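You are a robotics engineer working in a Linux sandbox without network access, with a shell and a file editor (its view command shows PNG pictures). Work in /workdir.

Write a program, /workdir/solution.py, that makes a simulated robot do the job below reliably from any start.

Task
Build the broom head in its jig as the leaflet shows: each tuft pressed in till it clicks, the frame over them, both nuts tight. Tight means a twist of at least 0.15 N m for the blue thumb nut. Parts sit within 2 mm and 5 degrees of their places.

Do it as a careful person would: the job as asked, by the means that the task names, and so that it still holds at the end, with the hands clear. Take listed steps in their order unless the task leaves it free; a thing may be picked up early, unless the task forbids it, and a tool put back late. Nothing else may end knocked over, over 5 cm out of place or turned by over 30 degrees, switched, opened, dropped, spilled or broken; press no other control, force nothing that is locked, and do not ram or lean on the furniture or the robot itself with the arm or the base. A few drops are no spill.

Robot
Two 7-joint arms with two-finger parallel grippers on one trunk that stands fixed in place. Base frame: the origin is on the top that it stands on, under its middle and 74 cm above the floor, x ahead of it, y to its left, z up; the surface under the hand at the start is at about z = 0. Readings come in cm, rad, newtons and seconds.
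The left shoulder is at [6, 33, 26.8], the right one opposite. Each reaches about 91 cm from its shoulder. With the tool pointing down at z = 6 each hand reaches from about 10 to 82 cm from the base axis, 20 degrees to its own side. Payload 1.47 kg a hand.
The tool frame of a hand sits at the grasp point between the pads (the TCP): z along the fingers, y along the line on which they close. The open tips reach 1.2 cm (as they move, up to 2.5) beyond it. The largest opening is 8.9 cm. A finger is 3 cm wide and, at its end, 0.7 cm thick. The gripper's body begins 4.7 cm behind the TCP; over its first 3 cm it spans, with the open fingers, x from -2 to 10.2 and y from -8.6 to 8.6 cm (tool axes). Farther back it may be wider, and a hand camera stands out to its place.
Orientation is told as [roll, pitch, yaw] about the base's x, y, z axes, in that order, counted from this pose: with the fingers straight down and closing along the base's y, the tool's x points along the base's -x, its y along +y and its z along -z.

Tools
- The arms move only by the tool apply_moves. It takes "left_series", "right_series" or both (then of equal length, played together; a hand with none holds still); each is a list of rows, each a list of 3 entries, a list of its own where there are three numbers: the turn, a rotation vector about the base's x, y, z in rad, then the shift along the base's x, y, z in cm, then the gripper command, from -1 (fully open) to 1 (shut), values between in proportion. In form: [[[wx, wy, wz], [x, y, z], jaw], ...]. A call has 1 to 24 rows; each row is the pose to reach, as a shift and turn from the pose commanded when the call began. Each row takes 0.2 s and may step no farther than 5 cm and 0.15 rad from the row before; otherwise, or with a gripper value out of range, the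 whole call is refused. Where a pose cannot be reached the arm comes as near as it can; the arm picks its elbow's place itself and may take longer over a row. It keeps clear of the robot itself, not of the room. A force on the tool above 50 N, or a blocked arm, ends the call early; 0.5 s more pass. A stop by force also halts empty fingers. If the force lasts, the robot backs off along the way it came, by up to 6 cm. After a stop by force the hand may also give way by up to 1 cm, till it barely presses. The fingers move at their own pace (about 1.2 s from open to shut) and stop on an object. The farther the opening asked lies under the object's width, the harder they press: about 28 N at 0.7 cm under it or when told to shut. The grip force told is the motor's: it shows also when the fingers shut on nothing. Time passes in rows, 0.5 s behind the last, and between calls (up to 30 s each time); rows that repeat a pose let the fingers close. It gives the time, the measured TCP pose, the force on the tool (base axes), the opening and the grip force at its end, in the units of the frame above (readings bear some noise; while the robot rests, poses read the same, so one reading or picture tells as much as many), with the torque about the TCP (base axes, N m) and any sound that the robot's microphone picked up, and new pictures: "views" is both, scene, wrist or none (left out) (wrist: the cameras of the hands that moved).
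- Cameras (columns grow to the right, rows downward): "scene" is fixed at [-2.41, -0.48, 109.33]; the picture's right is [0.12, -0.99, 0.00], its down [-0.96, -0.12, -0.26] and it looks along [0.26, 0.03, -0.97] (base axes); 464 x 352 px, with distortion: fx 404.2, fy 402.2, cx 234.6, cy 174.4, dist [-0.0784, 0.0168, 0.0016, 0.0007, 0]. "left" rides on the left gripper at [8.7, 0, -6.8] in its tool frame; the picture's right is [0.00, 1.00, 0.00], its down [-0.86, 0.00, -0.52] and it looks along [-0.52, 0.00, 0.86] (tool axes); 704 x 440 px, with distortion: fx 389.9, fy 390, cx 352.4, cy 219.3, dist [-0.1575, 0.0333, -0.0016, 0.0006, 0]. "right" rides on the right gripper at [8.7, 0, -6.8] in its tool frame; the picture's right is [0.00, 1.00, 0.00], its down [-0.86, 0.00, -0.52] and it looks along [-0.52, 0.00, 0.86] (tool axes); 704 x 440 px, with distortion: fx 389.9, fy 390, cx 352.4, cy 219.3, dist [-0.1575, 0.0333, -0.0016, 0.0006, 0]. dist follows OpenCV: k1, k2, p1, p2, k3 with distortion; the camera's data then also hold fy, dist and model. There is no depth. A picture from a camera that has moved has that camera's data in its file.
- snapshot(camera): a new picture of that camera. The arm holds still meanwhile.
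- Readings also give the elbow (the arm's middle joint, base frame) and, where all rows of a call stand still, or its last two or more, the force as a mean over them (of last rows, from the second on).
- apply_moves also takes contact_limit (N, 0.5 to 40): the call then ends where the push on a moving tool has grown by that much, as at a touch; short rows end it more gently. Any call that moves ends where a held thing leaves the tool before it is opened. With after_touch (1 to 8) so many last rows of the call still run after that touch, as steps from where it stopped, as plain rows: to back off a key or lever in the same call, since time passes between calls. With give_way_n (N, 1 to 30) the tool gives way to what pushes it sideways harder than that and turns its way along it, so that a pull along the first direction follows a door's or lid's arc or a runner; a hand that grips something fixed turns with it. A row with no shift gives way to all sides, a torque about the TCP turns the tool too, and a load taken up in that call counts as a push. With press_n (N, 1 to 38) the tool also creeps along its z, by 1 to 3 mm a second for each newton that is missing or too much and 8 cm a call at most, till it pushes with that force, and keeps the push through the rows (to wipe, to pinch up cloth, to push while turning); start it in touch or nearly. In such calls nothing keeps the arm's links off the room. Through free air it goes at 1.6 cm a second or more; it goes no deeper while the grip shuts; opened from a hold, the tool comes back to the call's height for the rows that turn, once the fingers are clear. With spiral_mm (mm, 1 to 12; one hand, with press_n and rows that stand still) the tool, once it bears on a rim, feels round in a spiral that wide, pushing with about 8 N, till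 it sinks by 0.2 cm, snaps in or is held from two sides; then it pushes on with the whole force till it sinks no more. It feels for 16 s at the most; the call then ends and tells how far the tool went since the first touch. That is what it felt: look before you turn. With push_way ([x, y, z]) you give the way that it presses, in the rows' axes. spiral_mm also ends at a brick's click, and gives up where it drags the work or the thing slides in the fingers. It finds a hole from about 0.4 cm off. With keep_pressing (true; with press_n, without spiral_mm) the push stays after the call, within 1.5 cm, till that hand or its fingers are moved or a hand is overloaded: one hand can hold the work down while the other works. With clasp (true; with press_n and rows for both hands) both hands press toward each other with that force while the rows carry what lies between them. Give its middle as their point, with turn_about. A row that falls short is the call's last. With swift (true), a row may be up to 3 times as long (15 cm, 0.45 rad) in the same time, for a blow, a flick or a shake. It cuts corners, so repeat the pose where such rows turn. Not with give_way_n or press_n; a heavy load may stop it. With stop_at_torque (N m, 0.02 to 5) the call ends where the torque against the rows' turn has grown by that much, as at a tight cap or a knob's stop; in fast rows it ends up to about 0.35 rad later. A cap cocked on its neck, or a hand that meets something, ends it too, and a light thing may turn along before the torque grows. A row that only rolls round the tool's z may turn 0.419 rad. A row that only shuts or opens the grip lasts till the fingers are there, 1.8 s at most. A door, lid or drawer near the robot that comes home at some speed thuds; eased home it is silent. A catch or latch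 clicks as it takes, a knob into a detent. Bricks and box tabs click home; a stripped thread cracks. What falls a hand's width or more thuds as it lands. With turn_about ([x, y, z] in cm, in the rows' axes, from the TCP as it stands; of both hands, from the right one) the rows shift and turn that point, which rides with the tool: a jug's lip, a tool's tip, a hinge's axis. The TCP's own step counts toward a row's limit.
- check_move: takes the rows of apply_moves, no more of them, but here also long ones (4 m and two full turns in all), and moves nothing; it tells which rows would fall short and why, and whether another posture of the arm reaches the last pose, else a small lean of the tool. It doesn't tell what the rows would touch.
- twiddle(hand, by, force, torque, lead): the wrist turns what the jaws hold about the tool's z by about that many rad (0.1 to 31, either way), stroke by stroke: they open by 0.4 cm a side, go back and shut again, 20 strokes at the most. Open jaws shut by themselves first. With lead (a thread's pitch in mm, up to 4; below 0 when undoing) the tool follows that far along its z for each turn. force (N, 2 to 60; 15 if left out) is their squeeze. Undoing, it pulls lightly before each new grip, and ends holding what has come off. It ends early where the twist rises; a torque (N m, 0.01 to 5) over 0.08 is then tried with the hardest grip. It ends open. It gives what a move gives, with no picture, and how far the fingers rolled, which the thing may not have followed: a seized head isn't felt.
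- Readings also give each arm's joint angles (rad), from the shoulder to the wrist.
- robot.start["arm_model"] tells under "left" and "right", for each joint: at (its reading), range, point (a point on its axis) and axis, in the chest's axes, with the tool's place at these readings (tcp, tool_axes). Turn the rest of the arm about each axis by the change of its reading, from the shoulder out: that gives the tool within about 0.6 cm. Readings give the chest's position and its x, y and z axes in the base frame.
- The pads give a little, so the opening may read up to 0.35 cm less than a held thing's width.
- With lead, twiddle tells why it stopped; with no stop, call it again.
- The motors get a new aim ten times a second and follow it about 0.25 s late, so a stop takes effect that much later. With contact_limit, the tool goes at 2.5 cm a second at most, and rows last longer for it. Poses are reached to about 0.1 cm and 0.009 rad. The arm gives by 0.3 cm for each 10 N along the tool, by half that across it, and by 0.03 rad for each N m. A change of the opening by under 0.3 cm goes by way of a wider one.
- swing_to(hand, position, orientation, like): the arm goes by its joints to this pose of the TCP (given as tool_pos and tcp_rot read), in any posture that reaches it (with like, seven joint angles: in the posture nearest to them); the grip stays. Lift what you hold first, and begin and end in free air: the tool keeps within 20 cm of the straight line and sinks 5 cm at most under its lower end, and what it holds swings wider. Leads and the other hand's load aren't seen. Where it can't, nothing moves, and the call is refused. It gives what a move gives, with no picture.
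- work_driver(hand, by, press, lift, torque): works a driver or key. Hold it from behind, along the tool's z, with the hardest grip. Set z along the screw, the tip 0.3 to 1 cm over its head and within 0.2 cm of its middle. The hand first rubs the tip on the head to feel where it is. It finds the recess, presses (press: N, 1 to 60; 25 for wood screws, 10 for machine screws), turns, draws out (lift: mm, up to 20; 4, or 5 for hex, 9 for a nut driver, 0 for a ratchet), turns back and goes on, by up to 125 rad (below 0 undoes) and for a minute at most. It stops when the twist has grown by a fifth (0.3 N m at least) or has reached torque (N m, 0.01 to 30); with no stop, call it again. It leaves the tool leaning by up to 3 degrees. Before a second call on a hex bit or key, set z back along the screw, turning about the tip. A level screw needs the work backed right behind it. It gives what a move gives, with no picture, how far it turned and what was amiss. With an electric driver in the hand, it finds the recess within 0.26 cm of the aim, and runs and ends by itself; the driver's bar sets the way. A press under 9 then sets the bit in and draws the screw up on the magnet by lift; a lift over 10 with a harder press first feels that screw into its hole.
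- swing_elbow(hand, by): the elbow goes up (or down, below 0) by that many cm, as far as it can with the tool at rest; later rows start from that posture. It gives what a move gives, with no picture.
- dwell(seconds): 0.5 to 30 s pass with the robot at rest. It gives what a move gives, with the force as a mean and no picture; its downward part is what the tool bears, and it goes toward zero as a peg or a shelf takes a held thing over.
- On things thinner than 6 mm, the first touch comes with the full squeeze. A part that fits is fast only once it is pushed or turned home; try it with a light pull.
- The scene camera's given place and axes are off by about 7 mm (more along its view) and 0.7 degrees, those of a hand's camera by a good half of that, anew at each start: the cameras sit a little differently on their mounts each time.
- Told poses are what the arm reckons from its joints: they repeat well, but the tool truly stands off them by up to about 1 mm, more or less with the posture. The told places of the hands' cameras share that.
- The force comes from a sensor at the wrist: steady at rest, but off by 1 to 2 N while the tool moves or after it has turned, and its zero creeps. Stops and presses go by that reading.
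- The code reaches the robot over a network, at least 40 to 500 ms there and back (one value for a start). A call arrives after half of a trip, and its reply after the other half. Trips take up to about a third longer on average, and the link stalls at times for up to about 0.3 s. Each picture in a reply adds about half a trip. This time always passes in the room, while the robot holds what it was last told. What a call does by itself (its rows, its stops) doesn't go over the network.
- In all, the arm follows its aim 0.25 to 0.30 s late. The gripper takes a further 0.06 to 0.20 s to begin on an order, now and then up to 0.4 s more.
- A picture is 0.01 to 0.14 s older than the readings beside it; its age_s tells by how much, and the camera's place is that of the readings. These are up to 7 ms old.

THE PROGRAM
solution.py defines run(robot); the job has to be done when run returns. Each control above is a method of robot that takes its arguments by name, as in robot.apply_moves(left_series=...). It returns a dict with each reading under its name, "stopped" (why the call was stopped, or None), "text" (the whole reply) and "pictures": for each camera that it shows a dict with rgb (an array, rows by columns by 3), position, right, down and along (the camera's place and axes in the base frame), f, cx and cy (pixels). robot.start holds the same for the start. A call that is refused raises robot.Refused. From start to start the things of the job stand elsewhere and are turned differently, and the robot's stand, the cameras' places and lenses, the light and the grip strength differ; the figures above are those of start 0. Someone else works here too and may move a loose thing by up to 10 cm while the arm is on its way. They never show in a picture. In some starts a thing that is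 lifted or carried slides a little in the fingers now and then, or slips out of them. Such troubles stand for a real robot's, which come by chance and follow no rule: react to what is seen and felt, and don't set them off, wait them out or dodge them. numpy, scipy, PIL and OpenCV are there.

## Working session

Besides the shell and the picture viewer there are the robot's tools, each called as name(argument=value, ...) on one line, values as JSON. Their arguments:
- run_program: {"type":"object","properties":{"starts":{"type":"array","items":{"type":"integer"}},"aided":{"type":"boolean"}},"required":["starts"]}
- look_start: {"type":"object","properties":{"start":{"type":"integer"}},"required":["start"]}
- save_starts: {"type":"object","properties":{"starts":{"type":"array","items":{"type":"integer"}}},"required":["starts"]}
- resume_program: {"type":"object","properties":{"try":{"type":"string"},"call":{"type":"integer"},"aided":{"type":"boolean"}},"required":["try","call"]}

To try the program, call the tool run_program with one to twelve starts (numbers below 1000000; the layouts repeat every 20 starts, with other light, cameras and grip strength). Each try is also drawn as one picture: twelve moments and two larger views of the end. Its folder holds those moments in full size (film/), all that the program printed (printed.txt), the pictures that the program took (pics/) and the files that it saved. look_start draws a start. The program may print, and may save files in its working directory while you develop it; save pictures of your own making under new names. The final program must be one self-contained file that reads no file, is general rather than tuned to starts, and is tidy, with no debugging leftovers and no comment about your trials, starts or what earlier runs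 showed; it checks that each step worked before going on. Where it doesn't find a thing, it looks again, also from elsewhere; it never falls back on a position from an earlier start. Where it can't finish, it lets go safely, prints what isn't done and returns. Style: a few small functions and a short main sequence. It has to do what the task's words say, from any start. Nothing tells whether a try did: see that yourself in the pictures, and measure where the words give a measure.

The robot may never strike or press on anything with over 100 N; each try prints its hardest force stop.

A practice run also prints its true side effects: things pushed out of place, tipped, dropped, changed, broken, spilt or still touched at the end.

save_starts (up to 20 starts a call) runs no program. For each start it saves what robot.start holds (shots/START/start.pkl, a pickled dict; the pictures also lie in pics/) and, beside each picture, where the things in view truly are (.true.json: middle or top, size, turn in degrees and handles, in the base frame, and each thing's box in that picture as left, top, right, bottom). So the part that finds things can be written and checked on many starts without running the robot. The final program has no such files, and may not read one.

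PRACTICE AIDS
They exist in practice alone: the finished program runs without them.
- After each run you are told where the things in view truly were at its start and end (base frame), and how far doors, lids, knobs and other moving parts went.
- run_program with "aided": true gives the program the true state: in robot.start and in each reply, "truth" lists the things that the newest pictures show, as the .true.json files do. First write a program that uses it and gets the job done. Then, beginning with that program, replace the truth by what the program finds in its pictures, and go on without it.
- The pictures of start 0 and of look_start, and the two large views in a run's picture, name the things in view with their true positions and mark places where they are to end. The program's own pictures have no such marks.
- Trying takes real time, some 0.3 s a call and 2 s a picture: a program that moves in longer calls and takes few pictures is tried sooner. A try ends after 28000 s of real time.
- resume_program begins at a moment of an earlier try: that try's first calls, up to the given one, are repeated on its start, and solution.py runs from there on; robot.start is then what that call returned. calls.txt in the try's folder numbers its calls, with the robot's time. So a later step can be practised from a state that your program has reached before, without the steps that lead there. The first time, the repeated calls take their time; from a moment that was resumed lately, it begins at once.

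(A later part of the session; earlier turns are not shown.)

run_program(starts=[101,102,106,107,108,110,111,112,115,116,118,119], aided=true)

```text
start 101: the program ran to its end; ended at 1485 s after 920 calls; force stops 0; side effects: none; picture: runs/020_start101/film.png
truly, at the start (base frame, cm): white clamp frame middle [30.0, 5.0, 3.4], turned -90.0 degrees; black bristle tuft middle [33.8, 37.9, 5.2], turned 23.0 degrees; black bristle tuft middle [21.6, 24.8, 4.3], turned 124.0 degrees; black bristle tuft middle [43.5, 48.3, 4.3], turned 126.0 degrees; black bristle tuft middle [21.7, 40.7, 4.3], turned -100.0 degrees; yellow bristle tuft middle [52.2, -18.9, 4.3], turned -137.0 degrees; yellow bristle tuft middle [29.1, -39.1, 4.3], turned -105.0 degrees; yellow bristle tuft middle [52.7, -27.8, 4.3], turned 55.0 degrees; yellow bristle tuft middle [43.9, -26.5, 5.2], turned -80.0 degrees; blue thumb nut middle [43.3, 28.1, 1.9], turned 134.0 degrees; blue thumb nut middle [21.7, -1.4, 1.0], turned -158.0 degrees; red broom block middle [39.5, 5.0, 6.7], turned -90.0 degrees; black tuft board middle [37.5, 35.5, 1.0], turned -90.0 degrees; yellow tuft board middle [37.5, -25.5, 1.0], turned -90.0 degrees; broom jig middle [35.5, 5.0, 3.4], turned -90.0 degrees; broom head leaflet middle [62.6, 10.3, 13.3], turned -96.0 degrees
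truly, at the end (base frame, cm): white clamp frame middle [39.6, 4.9, 8.9], turned -90.0 degrees; black bristle tuft middle [39.6, -4.1, 11.2], turned -90.0 degrees; black bristle tuft middle [39.6, 11.5, 11.2], turned -90.0 degrees; black bristle tuft middle [39.6, -1.5, 11.2], turned -90.0 degrees; black bristle tuft middle [39.6, 14.1, 11.2], turned -90.0 degrees; yellow bristle tuft middle [39.6, 1.1, 11.2], turned -90.0 degrees; yellow bristle tuft middle [39.6, 8.9, 11.2], turned 90.0 degrees; yellow bristle tuft middle [39.6, 6.3, 11.2], turned 90.0 degrees; yellow bristle tuft middle [39.6, 3.7, 11.2], turned 90.0 degrees; blue thumb nut middle [43.3, 28.1, 1.9], turned 134.0 degrees; blue thumb nut middle [21.7, -1.4, 1.0], turned -158.0 degrees; orange t-shirt middle [41.1, 67.9, 3.5], its own corners (two of the hem, then the upper outer ends) [[38.3, 64.5, 0.6], [39.4, 70.3, 0.5], [37.9, 76.5, 0.5], [44.8, 63.1, 0.5]], the middle of its top edge [42.7, 73.5, 2.6], 20% lying open; blue washing tub middle [40.0, 68.0, 3.5], turned -90.0 degrees; dish cloth middle [11.6, 69.4, 0.0], its own corners [[-1.2, 82.4, 0.1], [-1.6, 57.5, 0.1], [23.6, 56.8, 0.1], [24.1, 81.7, 0.1]], 100% lying open; black tuft board middle [37.5, 35.5, 1.0], turned -90.0 degrees; yellow tuft board middle [37.5, -25.5, 1.0], turned -90.0 degrees
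Trouble with a clamp frame: forced drop: the held thing left the tool
Not fitted: thumb nut, thumb nut

start 102: the program ran to its end; ended at 2397 s after 1542 calls; force stops 0; side effects: none; picture: runs/020_start102/film.png
truly, at the start (base frame, cm): white clamp frame middle [30.0, -5.0, 3.4], turned -90.0 degrees; black bristle tuft middle [22.7, 17.5, 4.3], turned 72.0 degrees; black bristle tuft middle [38.9, 17.7, 5.2], turned -86.0 degrees; black bristle tuft middle [51.7, 34.4, 4.3], turned 140.0 degrees; black bristle tuft middle [33.5, 31.0, 5.2], turned -95.0 degrees; yellow bristle tuft middle [46.5, -33.9, 5.2], turned -108.0 degrees; yellow bristle tuft middle [33.4, -32.1, 5.2], turned 2.0 degrees; yellow bristle tuft middle [28.5, -41.7, 5.2], turned -90.0 degrees; yellow bristle tuft middle [23.1, -32.2, 4.3], turned 58.0 degrees; blue thumb nut middle [21.5, 25.1, 1.0], turned -76.0 degrees; blue thumb nut middle [47.8, -39.0, 1.9], turned -90.0 degrees; red broom block middle [39.5, -5.0, 6.7], turned -90.0 degrees; broom jig middle [35.5, -5.0, 3.4], turned -90.0 degrees; yellow tuft board middle [37.5, -35.5, 1.0], turned -90.0 degrees; broom head leaflet middle [61.5, -10.8, 13.3], turned -88.0 degrees; black tuft board middle [37.5, 25.5, 1.0], turned -90.0 degrees
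truly, at the end (base frame, cm): black bristle tuft middle [39.5, 4.1, 11.2], turned 90.0 degrees; black bristle tuft middle [39.6, -11.5, 11.2], turned -90.0 degrees; black bristle tuft middle [39.6, -14.1, 11.2], turned 90.0 degrees; black bristle tuft middle [39.5, 1.5, 11.2], turned -91.0 degrees; yellow bristle tuft middle [39.6, -6.3, 11.2], turned -90.0 degrees; yellow bristle tuft middle [39.6, -3.7, 11.2], turned -90.0 degrees; yellow bristle tuft middle [39.6, -8.9, 11.2], turned -89.0 degrees; yellow bristle tuft middle [39.6, -1.1, 11.2], turned 90.0 degrees; blue thumb nut middle [21.5, 25.1, 1.0], turned -76.0 degrees; blue thumb nut middle [47.8, -39.0, 1.9], turned -90.0 degrees; orange t-shirt middle [41.1, 57.9, 3.5], its own corners (two of the hem, then the upper outer ends) [[38.3, 54.5, 0.6], [39.4, 60.3, 0.5], [37.9, 66.5, 0.5], [44.8, 53.1, 0.5]], the middle of its top edge [42.7, 63.5, 2.6], 20% lying open; blue washing tub middle [40.0, 58.0, 3.5], turned -90.0 degrees; dish cloth middle [11.6, 59.4, 0.0], its own corners [[-1.2, 72.4, 0.1], [-1.6, 47.5, 0.1], [23.7, 46.8, 0.1], [24.1, 71.7, 0.1]], 100% lying open; yellow tuft board middle [37.5, -35.5, 1.0], turned -90.0 degrees; black tuft board middle [37.5, 25.5, 1.0], turned -90.0 degrees
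Trouble with a yellow tuft: it does not go in
Trouble with a clamp frame: the right hand did not get there. stopped (right hand): the held thing left the tool; the commanded pose is now the measured one
Trouble with a clamp frame: forced drop: the held thing left the tool
Trouble with a clamp frame: none is in sight and in reach
Trouble with a clamp frame: none is in sight and in reach
Trouble with a clamp frame: none is in sight and in reach
Trouble with a clamp frame: none is in sight and in reach
Trouble with a clamp frame: none is in sight and in reach
Trouble with a clamp frame: none is in sight and in reach
Not fitted: clamp frame, thumb nut, thumb nut

start 106: the program ran to its end; ended at 1724 s after 1026 calls; force stops 0; side effects: none; picture: runs/020_start106/film.png
truly, at the start (base frame, cm): white clamp frame middle [25.0, 10.0, 3.4], turned -90.0 degrees; black bristle tuft middle [42.4, 30.1, 4.3], turned -112.0 degrees; black bristle tuft middle [38.0, 53.4, 4.3], turned 67.0 degrees; black bristle tuft middle [24.0, 48.5, 5.2], turned -3.0 degrees; black bristle tuft middle [18.3, 34.1, 4.3], turned -130.0 degrees; yellow bristle tuft middle [17.9, -20.9, 4.3], turned -20.0 degrees; yellow bristle tuft middle [23.2, -10.5, 4.3], turned 61.0 degrees; yellow bristle tuft middle [47.3, -17.4, 4.3], turned 151.0 degrees; yellow bristle tuft middle [48.2, -29.9, 4.3], turned 134.0 degrees; blue thumb nut middle [35.0, 31.0, 1.5], turned -14.0 degrees; blue thumb nut middle [29.3, -34.5, 1.0], turned 5.0 degrees; red broom block middle [34.5, 10.0, 6.7], turned -90.0 degrees; broom head leaflet middle [58.0, 15.0, 13.3], turned -91.0 degrees; yellow tuft board middle [32.5, -20.5, 1.0], turned -90.0 degrees; broom jig middle [30.5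, 10.0, 3.4], turned -90.0 degrees; black tuft board middle [32.5, 40.5, 1.0], turned -90.0 degrees
truly, at the end (base frame, cm): white clamp frame middle [34.6, 10.1, 8.9], turned -90.0 degrees; black bristle tuft middle [34.6, 1.0, 11.2], turned 90.0 degrees; black bristle tuft middle [34.6, 3.6, 11.2], turned 90.0 degrees; black bristle tuft middle [34.5, 16.6, 11.2], turned 90.0 degrees; black bristle tuft middle [34.5, 19.2, 11.2], turned -90.0 degrees; yellow bristle tuft middle [34.5, 14.0, 11.2], turned -90.0 degrees; yellow bristle tuft middle [34.5, 6.2, 11.2], turned -90.0 degrees; yellow bristle tuft middle [34.5, 11.4, 11.2], turned 90.0 degrees; yellow bristle tuft middle [34.5, 8.8, 11.2], turned -90.0 degrees; blue thumb nut middle [35.0, 31.0, 1.5], turned -14.0 degrees; blue thumb nut middle [29.3, -34.5, 1.0], turned 5.0 degrees; orange t-shirt middle [36.1, 72.9, 3.5], its own corners (two of the hem, then the upper outer ends) [[33.3, 69.5, 0.6], [34.4, 75.3, 0.5], [32.9, 81.5, 0.5], [39.8, 68.1, 0.5]], the middle of its top edge [37.7, 78.5, 2.6], 20% lying open; blue washing tub middle [35.0, 73.0, 3.5], turned -90.0 degrees; black tuft board middle [32.5, 40.5, 1.0], turned -90.0 degrees; yellow tuft board middle [32.5, -20.5, 1.0], turned -90.0 degrees; dish cloth middle [6.6, 74.4, 0.0], its own corners [[-6.2, 87.4, 0.1], [-6.6, 62.5, 0.1], [18.6, 61.8, 0.1], [19.1, 86.7, 0.1]], 100% lying open
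Trouble with a clamp frame: forced drop: the held thing left the tool
Trouble with a clamp frame: none is in sight and in reach
Not fitted: thumb nut, thumb nut

start 107: the program ran to its end; ended at 2050 s after 1376 calls; force stops 0; side effects: none; picture: runs/020_start107/film.png
truly, at the start (base frame, cm): white clamp frame middle [30.0, 15.0, 3.4], turned -90.0 degrees; black bristle tuft middle [21.4, 34.2, 4.3], turned -54.0 degrees; black bristle tuft middle [29.1, 42.1, 5.2], turned -29.0 degrees; black bristle tuft middle [50.5, 44.8, 4.3], turned 87.0 degrees; black bristle tuft middle [44.5, 56.2, 4.3], turned -67.0 degrees; yellow bristle tuft middle [23.0, -7.2, 4.3], turned 65.0 degrees; yellow bristle tuft middle [43.9, -16.1, 5.2], turned -109.0 degrees; yellow bristle tuft middle [37.5, -30.3, 4.3], turned -114.0 degrees; yellow bristle tuft middle [33.9, -22.3, 5.2], turned -38.0 degrees; blue thumb nut middle [21.9, 50.8, 1.0], turned 28.0 degrees; blue thumb nut middle [35.1, -5.0, 1.0], turned -89.0 degrees; red broom block middle [39.5, 15.0, 6.7], turned -90.0 degrees; broom jig middle [35.5, 15.0, 3.4], turned -90.0 degrees; yellow tuft board middle [37.5, -15.5, 1.0], turned -90.0 degrees; broom head leaflet middle [64.6, 14.4, 13.3], turned -91.0 degrees; black tuft board middle [37.5, 45.5, 1.0], turned -90.0 degrees
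truly, at the end (base frame, cm): white clamp frame middle [39.6, 15.0, 8.9], turned -90.0 degrees; black bristle tuft middle [39.6, 5.9, 11.2], turned 90.0 degrees; black bristle tuft middle [39.6, 8.5, 11.2], turned -90.0 degrees; black bristle tuft middle [39.6, 21.5, 11.2], turned 90.0 degrees; black bristle tuft middle [39.6, 24.1, 11.2], turned -90.0 degrees; yellow bristle tuft middle [39.6, 16.3, 11.2], turned 90.0 degrees; yellow bristle tuft middle [39.6, 13.7, 11.2], turned -90.0 degrees; yellow bristle tuft middle [39.6, 11.1, 11.2], turned 90.0 degrees; yellow bristle tuft middle [39.6, 18.9, 11.2], turned 89.0 degrees; blue thumb nut middle [21.9, 50.8, 1.0], turned 28.0 degrees; blue thumb nut middle [35.1, -5.0, 1.0], turned -89.0 degrees; black tuft board middle [37.5, 45.3, 1.0], turned -89.0 degrees; orange t-shirt middle [41.1, 77.9, 3.5], its own corners (two of the hem, then the upper outer ends) [[38.3, 74.5, 0.6], [39.4, 80.3, 0.5], [37.9, 86.6, 0.5], [44.8, 73.1, 0.5]], the middle of its top edge [42.7, 83.5, 2.6], 20% lying open; blue washing tub middle [40.0, 78.0, 3.5], turned -90.0 degrees; yellow tuft board middle [37.5, -15.5, 1.0], turned -90.0 degrees
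Trouble with a black tuft: the left hand did not get there. stopped (left hand): the held thing left the tool; the commanded pose is now the measured one
Trouble with a black tuft: the left hand was stopped in row 1 (left hand): the held thing left the tool; the commanded pose is now the measured one
Trouble with a black tuft: the left hand did not get there. stopped (left hand): the held thing left the tool; the commanded pose is now the measured one
Trouble with a clamp frame: forced drop: the held thing left the tool
Not fitted: thumb nut, thumb nut

start 108: the program ran to its end; ended at 1603 s after 1033 calls; force stops 0; side effects: none; picture: runs/020_start108/film.png
truly, at the start (base frame, cm): white clamp frame middle [30.0, 5.0, 3.4], turned -90.0 degrees; black bristle tuft middle [38.5, 24.8, 4.3], turned 121.0 degrees; black bristle tuft middle [29.5, 42.1, 5.2], turned -37.0 degrees; black bristle tuft middle [35.8, 36.4, 5.2], turned 91.0 degrees; black bristle tuft middle [22.3, 27.2, 4.3], turned 115.0 degrees; yellow bristle tuft middle [48.8, 9.5, 4.3], turned -4.0 degrees; yellow bristle tuft middle [21.7, -29.8, 4.3], turned -34.0 degrees; yellow bristle tuft middle [46.6, -24.0, 5.2], turned 92.0 degrees; yellow bristle tuft middle [31.3, -37.3, 4.3], turned 176.0 degrees; blue thumb nut middle [50.2, 45.5, 1.0], turned -77.0 degrees; blue thumb nut middle [49.0, -3.4, 1.0], turned 62.0 degrees; red broom block middle [39.5, 5.0, 6.7], turned -90.0 degrees; yellow tuft board middle [37.5, -25.5, 1.0], turned -90.0 degrees; broom head leaflet middle [62.4, -1.8, 13.3], turned -90.0 degrees; broom jig middle [35.5, 5.0, 3.4], turned -90.0 degrees; black tuft board middle [37.5, 35.5, 1.0], turned -90.0 degrees
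truly, at the end (base frame, cm): white clamp frame middle [39.5, 5.0, 8.9], turned -90.0 degrees; black bristle tuft middle [39.6, 11.5, 11.2], turned 90.0 degrees; black bristle tuft middle [39.6, -4.1, 11.2], turned -90.0 degrees; black bristle tuft middle [39.6, -1.5, 11.2], turned -90.0 degrees; black bristle tuft middle [39.6, 14.1, 11.2], turned 90.0 degrees; yellow bristle tuft middle [39.6, 8.9, 11.2], turned 90.0 degrees; yellow bristle tuft middle [39.6, 1.1, 11.2], turned -90.0 degrees; yellow bristle tuft middle [39.6, 3.7, 11.2], turned 90.0 degrees; yellow bristle tuft middle [39.6, 6.3, 11.2], turned -90.0 degrees; blue thumb nut middle [50.2, 45.5, 1.0], turned -77.0 degrees; blue thumb nut middle [49.0, -3.4, 1.0], turned 62.0 degrees; orange t-shirt middle [41.1, 67.9, 3.5], its own corners (two of the hem, then the upper outer ends) [[38.3, 64.5, 0.6], [39.4, 70.3, 0.5], [37.9, 76.5, 0.5], [44.8, 63.1, 0.5]], the middle of its top edge [42.7, 73.5, 2.6], 20% lying open; blue washing tub middle [40.0, 68.0, 3.5], turned -90.0 degrees; dish cloth middle [11.6, 69.4, 0.0], its own corners [[-1.1, 82.4, 0.1], [-1.6, 57.5, 0.1], [23.7, 56.8, 0.1], [24.1, 81.7, 0.1]], 100% lying open; black tuft board middle [37.5, 35.5, 1.0], turned -90.0 degrees; yellow tuft board middle [37.5, -25.5, 1.0], turned -90.0 degrees
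Trouble with a black tuft: it does not go in
Trouble with a clamp frame: forced drop: the held thing left the tool
Not fitted: thumb nut, thumb nut

start 110: the program ran to its end; ended at 1539 s after 977 calls; force stops 0; side effects: none; picture: runs/020_start110/film.png
truly, at the start (base frame, cm): white clamp frame middle [30.0, -5.0, 3.4], turned -90.0 degrees; black bristle tuft middle [34.9, 14.7, 4.3], turned -174.0 degrees; black bristle tuft middle [23.9, 37.8, 4.3], turned 179.0 degrees; black bristle tuft middle [45.7, 17.6, 5.2], turned -38.0 degrees; black bristle tuft middle [31.9, 38.1, 4.3], turned 39.0 degrees; yellow bristle tuft middle [34.7, -32.1, 5.2], turned -60.0 degrees; yellow bristle tuft middle [32.8, -25.1, 4.3], turned 66.0 degrees; yellow bristle tuft middle [46.8, -43.6, 5.2], turned 162.0 degrees; yellow bristle tuft middle [51.8, -38.3, 4.3], turned -106.0 degrees; blue thumb nut middle [47.4, 35.1, 1.5], turned -16.0 degrees; blue thumb nut middle [24.6, -33.2, 1.0], turned 156.0 degrees; red broom block middle [39.5, -5.0, 6.7], turned -90.0 degrees; yellow tuft board middle [39.3, -36.0, 1.0], turned -88.0 degrees; broom jig middle [35.5, -5.0, 3.4], turned -90.0 degrees; broom head leaflet middle [64.0, -9.8, 13.3], turned -86.0 degrees; black tuft board middle [37.5, 25.5, 1.0], turned -90.0 degrees
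truly, at the end (base frame, cm): white clamp frame middle [33.6, -4.8, 3.2], turned -90.0 degrees; black bristle tuft middle [39.6, 1.6, 11.2], turned 90.0 degrees; black bristle tuft middle [39.6, 4.2, 11.2], turned -90.0 degrees; black bristle tuft middle [39.6, -11.4, 11.2], turned 90.0 degrees; black bristle tuft middle [39.6, -14.0, 11.2], turned -90.0 degrees; yellow bristle tuft middle [39.6, -8.8, 11.2], turned -90.0 degrees; yellow bristle tuft middle [39.6, -1.0, 11.2], turned -90.0 degrees; yellow bristle tuft middle [39.6, -6.2, 11.2], turned 90.0 degrees; yellow bristle tuft middle [39.6, -3.6, 11.2], turned -90.0 degrees; blue thumb nut middle [47.4, 35.1, 1.5], turned -16.0 degrees; orange t-shirt middle [41.1, 57.9, 3.5], its own corners (two of the hem, then the upper outer ends) [[38.3, 54.5, 0.6], [39.4, 60.3, 0.5], [37.9, 66.5, 0.5], [44.8, 53.1, 0.5]], the middle of its top edge [42.7, 63.5, 2.6], 20% lying open; blue washing tub middle [40.0, 58.0, 3.5], turned -90.0 degrees; dish cloth middle [11.6, 59.4, 0.0], its own corners [[-1.2, 72.4, 0.1], [-1.6, 47.5, 0.1], [23.7, 46.8, 0.1], [24.1, 71.7, 0.1]], 100% lying open; yellow tuft board middle [39.3, -36.0, 1.0], turned -88.0 degrees; black tuft board middle [37.5, 25.5, 1.0], turned -90.0 degrees
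Trouble with a clamp frame: forced drop: the held thing left the tool
Trouble with a clamp frame: none is in sight and in reach
Trouble with a clamp frame: none is in sight and in reach
Trouble with a clamp frame: none is in sight and in reach
Trouble with a clamp frame: none is in sight and in reach
Trouble with a clamp frame: none is in sight and in reach
Trouble with a clamp frame: none is in sight and in reach
Trouble with a clamp frame: none is in sight and in reach
Not fitted: clamp frame, thumb nut, thumb nut

start 111: the program ran to its end; ended at 1115 s after 677 calls; force stops 0; side effects: none; picture: runs/020_start111/film.png
truly, at the start (base frame, cm): white clamp frame middle [30.0, 15.0, 3.4], turned -90.0 degrees; black bristle tuft middle [21.9, 58.1, 1.2], turned -35.0 degrees; black bristle tuft middle [50.7, 32.9, 4.3], turned 8.0 degrees; black bristle tuft middle [32.0, 58.4, 4.3], turned -25.0 degrees; black bristle tuft middle [44.2, 35.8, 4.3], turned 66.0 degrees; yellow bristle tuft middle [52.1, -10.1, 4.3], turned 19.0 degrees; yellow bristle tuft middle [19.5, -5.6, 4.3], turned 109.0 degrees; yellow bristle tuft middle [24.0, -12.8, 4.3], turned -108.0 degrees; yellow bristle tuft middle [36.3, -30.1, 4.3], turned -31.0 degrees; blue thumb nut middle [22.1, 37.6, 1.0], turned -56.0 degrees; blue thumb nut middle [34.4, -14.9, 1.9], turned 154.0 degrees; red broom block middle [39.5, 15.0, 6.7], turned -90.0 degrees; broom jig middle [35.5, 15.0, 3.4], turned -90.0 degrees; yellow tuft board middle [37.5, -15.5, 1.0], turned -90.0 degrees; broom head leaflet middle [64.0, 15.8, 13.3], turned -91.0 degrees; black tuft board middle [37.5, 45.5, 1.0], turned -90.0 degrees
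truly, at the end (base frame, cm): white clamp frame middle [39.5, 15.0, 8.9], turned -90.0 degrees; black bristle tuft middle [39.5, 24.1, 11.2], turned 90.0 degrees; black bristle tuft middle [39.5, 5.9, 11.2], turned 90.0 degrees; black bristle tuft middle [39.5, 8.5, 11.2], turned -90.0 degrees; black bristle tuft middle [39.5, 21.5, 11.2], turned 90.0 degrees; yellow bristle tuft middle [39.5, 18.9, 11.2], turned -90.0 degrees; yellow bristle tuft middle [39.5, 16.3, 11.2], turned 90.0 degrees; yellow bristle tuft middle [39.5, 11.1, 11.2], turned 90.0 degrees; yellow bristle tuft middle [39.5, 13.7, 11.2], turned -89.0 degrees; blue thumb nut middle [22.1, 37.6, 1.0], turned -56.0 degrees; blue thumb nut middle [34.4, -14.9, 1.9], turned 154.0 degrees; black tuft board middle [37.5, 45.5, 1.0], turned -90.0 degrees; orange t-shirt middle [41.1, 77.9, 3.5], its own corners (two of the hem, then the upper outer ends) [[38.3, 74.5, 0.6], [39.4, 80.3, 0.5], [37.9, 86.5, 0.5], [44.8, 73.1, 0.5]], the middle of its top edge [42.6, 83.5, 2.6], 20% lying open; blue washing tub middle [40.0, 78.0, 3.5], turned -90.0 degrees; yellow tuft board middle [37.5, -15.5, 1.0], turned -90.0 degrees; dish cloth middle [11.6, 79.4, 0.0], its own corners [[-1.2, 92.4, 0.1], [-1.6, 67.5, 0.1], [23.6, 66.8, 0.1], [24.1, 91.7, 0.1]], 100% lying open
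Trouble with a clamp frame: forced drop: the held thing left the tool
Not fitted: thumb nut, thumb nut

start 112: the program ran to its end; ended at 1233 s after 793 calls; force stops 0; side effects: none; picture: runs/020_start112/film.png
truly, at the start (base frame, cm): white clamp frame middle [30.0, 5.0, 3.4], turned -90.0 degrees; black bristle tuft middle [27.4, 42.0, 5.2], turned 159.0 degrees; black bristle tuft middle [44.3, 43.3, 5.2], turned -120.0 degrees; black bristle tuft middle [31.6, 25.5, 4.3], turned 118.0 degrees; black bristle tuft middle [52.9, 31.2, 4.3], turned 114.0 degrees; yellow bristle tuft middle [49.4, 5.8, 4.3], turned -173.0 degrees; yellow bristle tuft middle [48.1, -22.4, 5.2], turned 130.0 degrees; yellow bristle tuft middle [29.0, -33.5, 5.2], turned 131.0 degrees; yellow bristle tuft middle [37.9, -40.4, 4.3], turned -115.0 degrees; blue thumb nut middle [42.5, 24.2, 1.2], turned -167.0 degrees; red broom block middle [39.5, 5.0, 6.7], turned -90.0 degrees; broom jig middle [35.5, 5.0, 3.4], turned -90.0 degrees; yellow tuft board middle [38.9, -25.9, 1.0], turned -93.0 degrees; broom head leaflet middle [63.5, 6.2, 13.3], turned -86.0 degrees; black tuft board middle [37.5, 35.5, 1.0], turned -90.0 degrees
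truly, at the end (base frame, cm): white clamp frame middle [39.6, 5.0, 8.9], turned -90.0 degrees; black bristle tuft middle [39.5, 14.2, 11.2], turned -90.0 degrees; black bristle tuft middle [39.5, -1.4, 11.2], turned 90.0 degrees; black bristle tuft middle [39.5, 11.6, 11.2], turned 90.0 degrees; black bristle tuft middle [39.5, -4.0, 11.2], turned -90.0 degrees; yellow bristle tuft middle [39.5, 9.0, 11.2], turned 90.0 degrees; yellow bristle tuft middle [39.5, 6.4, 11.2], turned 90.0 degrees; yellow bristle tuft middle [39.5, 1.2, 11.2], turned -90.0 degrees; yellow bristle tuft middle [39.5, 3.8, 11.2], turned 90.0 degrees; blue thumb nut middle [42.5, 24.2, 1.2], turned -167.0 degrees; blue thumb nut middle [23.6, -21.5, 1.0], turned -169.0 degrees; orange t-shirt middle [41.1, 67.9, 3.5], its own corners (two of the hem, then the upper outer ends) [[38.3, 64.5, 0.6], [39.4, 70.3, 0.5], [37.9, 76.5, 0.5], [44.8, 63.1, 0.5]], the middle of its top edge [42.7, 73.5, 2.6], 20% lying open; blue washing tub middle [40.0, 68.0, 3.5], turned -90.0 degrees; black tuft board middle [37.5, 35.5, 1.0], turned -90.0 degrees; yellow tuft board middle [38.9, -25.9, 1.0], turned -93.0 degrees
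Trouble with a clamp frame: forced drop: the held thing left the tool
Not fitted: thumb nut, thumb nut

start 115: the program ran to its end; ended at 1725 s after 1069 calls; force stops 0; side effects: none; picture: runs/020_start115/film.png
truly, at the start (base frame, cm): white clamp frame middle [30.0, -5.0, 3.4], turned -90.0 degrees; black bristle tuft middle [39.5, 31.9, 5.2], turned -109.0 degrees; black bristle tuft middle [53.0, 23.6, 4.3], turned -147.0 degrees; black bristle tuft middle [39.7, 15.3, 4.3], turned -57.0 degrees; black bristle tuft middle [18.9, 13.1, 4.3], turned 67.0 degrees; yellow bristle tuft middle [35.6, -48.3, 4.3], turned -18.0 degrees; yellow bristle tuft middle [27.6, -27.6, 5.2], turned 27.0 degrees; yellow bristle tuft middle [49.5, -40.1, 4.3], turned -122.0 degrees; yellow bristle tuft middle [35.6, -29.2, 5.2], turned -167.0 degrees; blue thumb nut middle [23.9, 19.4, 1.0], turned -152.0 degrees; blue thumb nut middle [22.4, -29.6, 1.0], turned 142.0 degrees; red broom block middle [39.5, -5.0, 6.7], turned -90.0 degrees; yellow tuft board middle [37.5, -35.5, 1.0], turned -90.0 degrees; broom jig middle [35.5, -5.0, 3.4], turned -90.0 degrees; black tuft board middle [37.5, 25.5, 1.0], turned -90.0 degrees
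truly, at the end (base frame, cm): white clamp frame middle [29.0, -5.0, 5.1], turned -90.0 degrees; black bristle tuft middle [39.5, -11.5, 11.2], turned 90.0 degrees; black bristle tuft middle [39.5, 1.5, 11.2], turned -90.0 degrees; black bristle tuft middle [39.5, 4.1, 11.2], turned 90.0 degrees; yellow bristle tuft middle [39.5, -6.3, 11.2], turned -89.0 degrees; yellow bristle tuft middle [39.5, -1.1, 11.2], turned 90.0 degrees; yellow bristle tuft middle [39.5, -3.7, 11.2], turned 90.0 degrees; yellow bristle tuft middle [39.5, -8.9, 11.2], turned 90.0 degrees; blue thumb nut middle [23.9, 19.4, 1.0], turned -152.0 degrees; orange t-shirt middle [41.1, 57.9, 3.5], its own corners (two of the hem, then the upper outer ends) [[38.3, 54.5, 0.6], [39.4, 60.3, 0.5], [37.9, 66.5, 0.5], [44.8, 53.1, 0.5]], the middle of its top edge [42.7, 63.5, 2.6], 20% lying open; blue washing tub middle [40.0, 58.0, 3.5], turned -90.0 degrees; dish cloth middle [11.6, 59.4, 0.0], its own corners [[-1.2, 72.4, 0.1], [-1.6, 47.5, 0.1], [23.7, 46.8, 0.1], [24.1, 71.7, 0.1]], 100% lying open; yellow tuft board middle [37.5, -35.5, 1.0], turned -90.0 degrees; black tuft board middle [37.5, 25.5, 1.0], turned -90.0 degrees
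Trouble with a clamp frame: forced drop: the held thing left the tool
Trouble with a clamp frame: it is no longer where it was
Trouble with a clamp frame: none is in sight and in reach
Trouble with a clamp frame: none is in sight and in reach
Trouble with a clamp frame: none is in sight and in reach
Trouble with a clamp frame: none is in sight and in reach
Trouble with a clamp frame: none is in sight and in reach
Trouble with a clamp frame: none is in sight and in reach
Not fitted: clamp frame, thumb nut, thumb nut

start 116: the program ran to its end; ended at 1452 s after 865 calls; force stops 0; side effects: none; picture: runs/020_start116/film.png
truly, at the start (base frame, cm): white clamp frame middle [30.0, 5.0, 3.4], turned -90.0 degrees; black bristle tuft middle [20.6, 23.2, 4.3], turned 53.0 degrees; black bristle tuft middle [45.3, 24.9, 4.3], turned -113.0 degrees; black bristle tuft middle [22.3, 40.2, 4.3], turned 40.0 degrees; black bristle tuft middle [39.9, 46.3, 4.3], turned 111.0 degrees; yellow bristle tuft middle [22.4, -22.0, 4.3], turned -77.0 degrees; yellow bristle tuft middle [32.9, -19.9, 5.2], turned 9.0 degrees; yellow bristle tuft middle [51.3, -24.5, 4.3], turned -145.0 degrees; yellow bristle tuft middle [41.5, -15.3, 4.3], turned -47.0 degrees; blue thumb nut middle [21.6, 29.3, 1.0], turned -45.0 degrees; blue thumb nut middle [42.5, -37.7, 1.0], turned 9.0 degrees; red broom block middle [39.5, 5.0, 6.7], turned -90.0 degrees; broom jig middle [35.5, 5.0, 3.4], turned -90.0 degrees; yellow tuft board middle [37.5, -25.5, 1.0], turned -90.0 degrees; broom head leaflet middle [61.0, 2.1, 13.3], turned -88.0 degrees; black tuft board middle [37.5, 35.5, 1.0], turned -90.0 degrees
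truly, at the end (base frame, cm): white clamp frame middle [39.5, 5.1, 8.9], turned -90.0 degrees; black bristle tuft middle [39.5, 14.2, 11.2], turned 90.0 degrees; black bristle tuft middle [39.5, -4.0, 11.2], turned 90.0 degrees; black bristle tuft middle [39.5, 11.6, 11.2], turned 90.0 degrees; black bristle tuft middle [39.5, -1.4, 11.2], turned -89.0 degrees; yellow bristle tuft middle [39.5, 9.0, 11.2], turned -90.0 degrees; yellow bristle tuft middle [39.5, 3.8, 11.2], turned 90.0 degrees; yellow bristle tuft middle [39.5, 6.4, 11.2], turned 90.0 degrees; yellow bristle tuft middle [39.5, 1.2, 11.2], turned -90.0 degrees; blue thumb nut middle [21.6, 29.3, 1.0], turned -45.0 degrees; blue thumb nut middle [42.5, -37.7, 1.0], turned 9.0 degrees; orange t-shirt middle [41.1, 67.9, 3.5], its own corners (two of the hem, then the upper outer ends) [[38.3, 64.5, 0.6], [39.4, 70.3, 0.5], [37.9, 76.5, 0.5], [44.8, 63.1, 0.5]], the middle of its top edge [42.7, 73.5, 2.6], 20% lying open; blue washing tub middle [40.0, 68.0, 3.5], turned -90.0 degrees; dish cloth middle [11.6, 69.4, 0.0], its own corners [[-1.2, 82.4, 0.1], [-1.6, 57.5, 0.1], [23.6, 56.8, 0.1], [24.1, 81.7, 0.1]], 100% lying open; black tuft board middle [37.5, 35.5, 1.0], turned -90.0 degrees; yellow tuft board middle [37.5, -25.5, 1.0], turned -90.0 degrees
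Trouble with a clamp frame: forced drop: the held thing left the tool
Not fitted: thumb nut, thumb nut

start 118: the program ran to its end; ended at 1478 s after 888 calls; force stops 0; side effects: none; picture: runs/020_start118/film.png
truly, at the start (base frame, cm): white clamp frame middle [30.0, -5.0, 3.4], turned -90.0 degrees; black bristle tuft middle [50.7, 29.6, 4.3], turned 45.0 degrees; black bristle tuft middle [52.2, 21.0, 4.3], turned -30.0 degrees; black bristle tuft middle [22.0, 18.7, 4.3], turned 160.0 degrees; black bristle tuft middle [43.7, 14.5, 4.3], turned 83.0 degrees; yellow bristle tuft middle [42.2, -48.9, 4.3], turned 79.0 degrees; yellow bristle tuft middle [49.4, -18.7, 4.3], turned -147.0 degrees; yellow bristle tuft middle [32.4, -25.1, 4.3], turned 68.0 degrees; yellow bristle tuft middle [14.7, -24.2, 4.3], turned 98.0 degrees; blue thumb nut middle [40.3, 22.3, 1.9], turned -149.0 degrees; blue thumb nut middle [21.6, -32.4, 1.0], turned 0.0 degrees; red broom block middle [39.5, -5.0, 6.7], turned -90.0 degrees; broom jig middle [35.5, -5.0, 3.4], turned -90.0 degrees; yellow tuft board middle [37.5, -35.5, 1.0], turned -90.0 degrees; broom head leaflet middle [64.0, -11.5, 13.3], turned -92.0 degrees; black tuft board middle [37.5, 25.5, 1.0], turned -90.0 degrees
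truly, at the end (base frame, cm): white clamp frame middle [39.6, -5.0, 8.9], turned -90.0 degrees; black bristle tuft middle [39.6, -11.5, 11.2], turned 90.0 degrees; black bristle tuft middle [39.6, -14.1, 11.2], turned 90.0 degrees; black bristle tuft middle [39.6, 4.1, 11.2], turned -90.0 degrees; black bristle tuft middle [39.6, 1.5, 11.2], turned 91.0 degrees; yellow bristle tuft middle [39.6, -6.3, 11.2], turned -90.0 degrees; yellow bristle tuft middle [39.6, -3.7, 11.2], turned 90.0 degrees; yellow bristle tuft middle [39.6, -8.9, 11.2], turned 90.0 degrees; yellow bristle tuft middle [39.6, -1.1, 11.2], turned -90.0 degrees; blue thumb nut middle [40.3, 22.3, 1.9], turned -149.0 degrees; orange t-shirt middle [41.1, 57.9, 3.5], its own corners (two of the hem, then the upper outer ends) [[38.3, 54.5, 0.6], [39.4, 60.3, 0.5], [37.9, 66.5, 0.5], [44.8, 53.1, 0.5]], the middle of its top edge [42.7, 63.5, 2.6], 20% lying open; blue washing tub middle [40.0, 58.0, 3.5], turned -90.0 degrees; dish cloth middle [11.6, 59.4, 0.0], its own corners [[-1.2, 72.4, 0.1], [-1.6, 47.5, 0.1], [23.7, 46.8, 0.1], [24.1, 71.7, 0.1]], 100% lying open; yellow tuft board middle [37.5, -35.5, 1.0], turned -90.0 degrees; black tuft board middle [37.5, 25.5, 1.0], turned -90.0 degrees; grey post middle [39.5, 56.0, -16.2], turned 90.0 degrees
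Trouble with a clamp frame: forced drop: the held thing left the tool
Not fitted: thumb nut, thumb nut

start 119: the program ran to its end; ended at 1163 s after 761 calls; force stops 0; side effects: none; picture: runs/020_start119/film.png
truly, at the start (base frame, cm): white clamp frame middle [25.0, 0.0, 3.4], turned -90.0 degrees; black bristle tuft middle [17.2, 24.6, 4.3], turned 154.0 degrees; black bristle tuft middle [30.5, 20.9, 4.3], turned -19.0 degrees; black bristle tuft middle [41.1, 26.8, 5.2], turned 150.0 degrees; black bristle tuft middle [46.8, 28.0, 4.3], turned 115.0 degrees; yellow bristle tuft middle [41.1, -32.8, 5.2], turned -108.0 degrees; yellow bristle tuft middle [47.7, -24.7, 4.3], turned 19.0 degrees; yellow bristle tuft middle [34.7, -31.4, 5.2], turned -28.0 degrees; blue thumb nut middle [39.5, 20.5, 1.0], turned -143.0 degrees; blue thumb nut middle [39.0, -19.7, 1.0], turned -129.0 degrees; red broom block middle [34.5, 0.0, 6.7], turned -90.0 degrees; broom head leaflet middle [59.3, 3.1, 13.3], turned -91.0 degrees; broom jig middle [30.5, 0.0, 3.4], turned -90.0 degrees; yellow tuft board middle [32.5, -30.5, 1.0], turned -90.0 degrees; black tuft board middle [32.5, 30.5, 1.0], turned -90.0 degrees
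truly, at the end (base frame, cm): white clamp frame middle [34.4, 0.0, 8.9], turned -90.0 degrees; black bristle tuft middle [34.4, 9.2, 11.2], turned -90.0 degrees; black bristle tuft middle [34.4, 6.6, 11.2], turned 89.0 degrees; black bristle tuft middle [34.5, -6.4, 11.2], turned -90.0 degrees; black bristle tuft middle [34.5, -9.0, 11.2], turned -90.0 degrees; yellow bristle tuft middle [34.4, 4.0, 11.2], turned 90.0 degrees; yellow bristle tuft middle [34.4, -1.2, 11.2], turned 90.0 degrees; yellow bristle tuft middle [34.4, 1.4, 11.2], turned -90.0 degrees; yellow bristle tuft middle [34.5, -3.8, 11.2], turned -90.0 degrees; blue thumb nut middle [39.5, 20.5, 1.0], turned -143.0 degrees; blue thumb nut middle [39.0, -19.7, 1.0], turned -129.0 degrees; orange t-shirt middle [36.1, 62.9, 3.5], its own corners (two of the hem, then the upper outer ends) [[33.3, 59.5, 0.6], [34.4, 65.3, 0.5], [32.9, 71.5, 0.5], [39.8, 58.1, 0.5]], the middle of its top edge [37.7, 68.5, 2.6], 20% lying open; blue washing tub middle [35.0, 63.0, 3.5], turned -90.0 degrees; dish cloth middle [6.6, 64.4, 0.0], its own corners [[-6.2, 77.4, 0.1], [-6.6, 52.5, 0.1], [18.6, 51.8, 0.1], [19.1, 76.7, 0.1]], 100% lying open; yellow tuft board middle [32.5, -30.5, 1.0], turned -90.0 degrees; black tuft board middle [32.5, 30.5, 1.0], turned -90.0 degrees
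Trouble with a clamp frame: forced drop: the held thing left the tool
Not fitted: thumb nut, thumb nut
```

```bash
cd /workdir && ls && wc -l src/*.py && ls runs 2>/dev/null | tail -30
```

```text
build.sh
dev
dump.py
ed.py
lg.sh
m.py
mont.py
par.sh
pics
runs
shots
solution.py
src
src_013b
src_014
src_015
src_016
src_020
start0
t1.py
tr.sh
v
   95 src/p1_geometry.py
  120 src/p2a_shapes.py
  143 src/p2b_vision.py
  162 src/p2c_search.py
  128 src/p3_arm.py
  159 src/p4_bench.py
  229 src/p5_plan.py
  105 src/p6_handling.py
  161 src/p7_task.py
 1302 total
015_start72
015_start73
015_start78
016_start80
016_start81
016_start82
016_start85
016_start87
016_start92
016_start93
016_start94
016_start95
016_start96
016_start97
016_start99
017_start97
018_start95
019_start95
020_start101
020_start102
020_start106
020_start107
020_start108
020_start110
020_start111
020_start112
020_start115
020_start116
020_start118
020_start119
```

```bash
cd /workdir && cat lg.sh tr.sh build.sh && cat dev/log.py | head -80
```

```text
#!/bin/sh
# lg.sh run pattern
grep -E "$2" runs/$1/log.txt | sed 's/  */ /g; s/stopped in row//; s/the force on the tool changed.*along as t\?/F/; s/<run_path>.Trouble: //; s/np.float64//' | cut -c1-${3:-170}
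#!/bin/sh
# tr.sh run from to [exclude]
awk -v a=$2 -v b=$3 '$1>=a && $1<=b' runs/$1/log.txt | grep -vE "stroke| head |the force on the tool changed by as|frame \[${4:+|$4}" | sed 's/  */ /g; s/stopped in row//; s/<run_path>.Trouble: //; s/the commanded pose is now the measured one//' | cut -c1-${5:-160}
#!/bin/sh
cd /workdir && cat src/p*.py "$@" > solution.py


# ---- dev logging
import pickle as _pk, time as _time, traceback as _tb
np.set_printoptions(suppress=True,precision=2,linewidth=200)
_S=dict(t=0,truth={},n=0,bench=None,calls=0)
def L(*a):
    with open('log.txt','a') as f: print('%4d %6.0f'%(_S['calls'],_S['t']),*a,file=f)
def _truth(r):
    _S['t']=r.get('time',_S['t'])
    if _S['t']>3600: raise RuntimeError('cap')
    if r.get('truth'): _S['truth']=r['truth']
def _tr(th):
    key={'yellow':'yellow br','black':'black br','blue':'nut','white':'frame','red':'block'}[th.shape.colour]
    c=[t for t in _S['truth'] if key in t['name']]
    if not c: return ''
    t=min(c,key=lambda t:np.linalg.norm(th.place-t['centre']))
    return 'err %s tilt %s/%.0f dyaw %.0f'%(th.place-t['centre'],t.get('tilt'),np.degrees(np.arccos(np.clip(th.pose[2,2],-1,1))),(np.degrees(heading(th.pose))-t['yaw']+45)%90-45)
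_N={v:k for k,v in list(globals().items()) if isinstance(v,Shape)}
def _pack(ts): return [(_N[t.shape],t.pose.copy()) for t in ts]
def _wrap(owner,name,before=None,after=None):
    f=getattr(owner,name) if owner else globals()[name]
    def g(*a,**k):
        s=before(*a,**k) if before else None
        r=f(*a,**k)
        if after: after(r,s,*a,**k)
        return r
    if owner: setattr(owner,name,g)
    else: globals()[name]=g
def _rd(arm,r):
    _truth(r)
    if r.get('heard') or r.get('stopped'): L('     .',arm.name[0],r.get('heard'),(r.get('stopped') or '')[:150],r[arm.name+'_tool_pos'],r[arm.name+'_force'])
_wrap(Arm,'read',_rd)
def _cnt(*a,**k): _S['calls']+=1
_wrap(Arm,'order',_cnt)
def _look(self):
    self.play([self.pose]); r=self.robot.snapshot(camera=self.name); _truth(r); _cnt()
    p=r['pictures'][self.name]; b=_S['bench']; _S['n']+=1
    d=dict(arm=self.name,pose=self.pose,width=self.width,pic={**p,'rgb':cv2.imencode('.png',p['rgb'])[1]},truth=r.get('truth'),mount=self.mount.pose,
      block=b.block and b.block.pose,mounted=_pack(b.mounted),grasp=b.grasp and (_N[b.grasp.part.shape],b.grasp.part.pose,b.grasp.hold,b.grasp.holds))
    _pk.dump(d,open('v%03d.pkl'%_S['n'],'wb'))
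    return View(self,p)
Arm.look=_look
_wrap(Bench,'__init__',after=lambda r,s,b,rob:_S.update(bench=b))
_Q=[]
_wrap(None,'refine',after=lambda r,s,*a,**k:_Q.append(round(float(r),2)))
def _state(b):
    _pk.dump(dict(lists=[_pack(x) for x in(b.room,b.fixtures,b.loose,b.mounted,[b.block])],rest=[a.rest for a in b.arms],mounts=[a.mount.pose for a in b.arms],surveys=b.surveys),open('state%04d.pkl'%_S['calls'],'wb'))
def _sv(r,s,b,seat):
    L('SURVEY v%d-%d'%(s+1,_S['n']),'block',b.block.place[:2],_tr(b.block),'loose',len(b.loose),'mounted',len(b.mounted))
    for p in b.loose: L('       *',p.shape.name,p.place,_tr(p))
_wrap(Bench,'survey',lambda *a:_S['n'],_sv)
def _tk(b,g):
    _Q.clear(); L('  take',g.arm.name,g.part.shape.name,g.part.place,'tilt %.0f tool %.0f effort %.1f room %.1f'%(*np.degrees(np.arccos(np.clip([g.part.pose[2,2],-(g.part.pose@g.hold)[2,2]],-1,1))),g.effort,g.room)); return g.part.place.copy()
_wrap(None,'take',_tk,lambda r,s,b,g:L('    taken v%d'%_S['n'],_Q[-1:],'w',g.arm.width,_tr(g.held)))
def _rh(r,s,g,view,covers=()):
    d=inverse(g.hold)@s; a=inverse(g.hold)[:3,3]-inverse(s)[:3,3]
    L('    hold v%d'%_S['n'],_Q[0],max(_Q),len(_Q)//17,'d',a,np.degrees(Rotation.from_matrix(d[:3,:3]).as_rotvec()).round(1),_tr(g.held))
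_wrap(None,'refit_hold',lambda g,*a:(_Q.clear(),g.hold.copy())[1],_rh)
_wrap(Bench,'track_head',lambda b,*a:b.block.pose.copy(),lambda r,s,b,*a:L('    head',_Q[-1],(b.block.place-s[:3,3])[:2],'%.2f'%np.degrees(heading(b.block.pose)),_tr(b.block)[:18]))
def _td(r,s,arm,*a,**k):
    g=_S['bench'].grasp; L('    touch',a,'z %.2f>%.2f'%(s[2],g.held.place[2]),'xy',(g.held.place-s)[:2],'F',arm.force,_tr(g.held))
_wrap(Arm,'touch_down',lambda *a,**k:_S['bench'].grasp.held.place,_td)
_wrap(Bench,'part_at',after=lambda r,s,b,seat,v:r and L('    at_seat',r.place-b.on_block(seat).place,_Q[-1],_tr(r)))
_wrap(None,'set_down',lambda b,spot:L('  set_down',spot[:3,3]))
_wrap(Fitting,'stroke',after=lambda r,s,f,*a,**k:L('      stroke %.2f tw %.2f'%(r,f.arm.twist),'F',f.arm.force,'w',f.arm.width,'j7 %.2f'%f.arm.joints[6],_tr(f.bench.on_block(f.seat))))
def _mb(b,seat,*a):
    if b.block: _state(b)
    L('MOUNT',len(b.mounted),seat.shape.name,seat.place)
_wrap(None,'mount',_mb,lambda r,s,b,seat,*a:L('  ->',r,_tr(b.on_block(seat)),'tw',[a.twist for a in b.arms]))
_wrap(None,'back_off',lambda b,seat:L('TROUBLE v%d'%_S['n'],_Q[-1:],_tb.format_exc().strip().split('\n')[-1][:400],[f.name for f in _tb.extract_tb(__import__('sys').exc_info()[2]) if f.name!='g']))
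```

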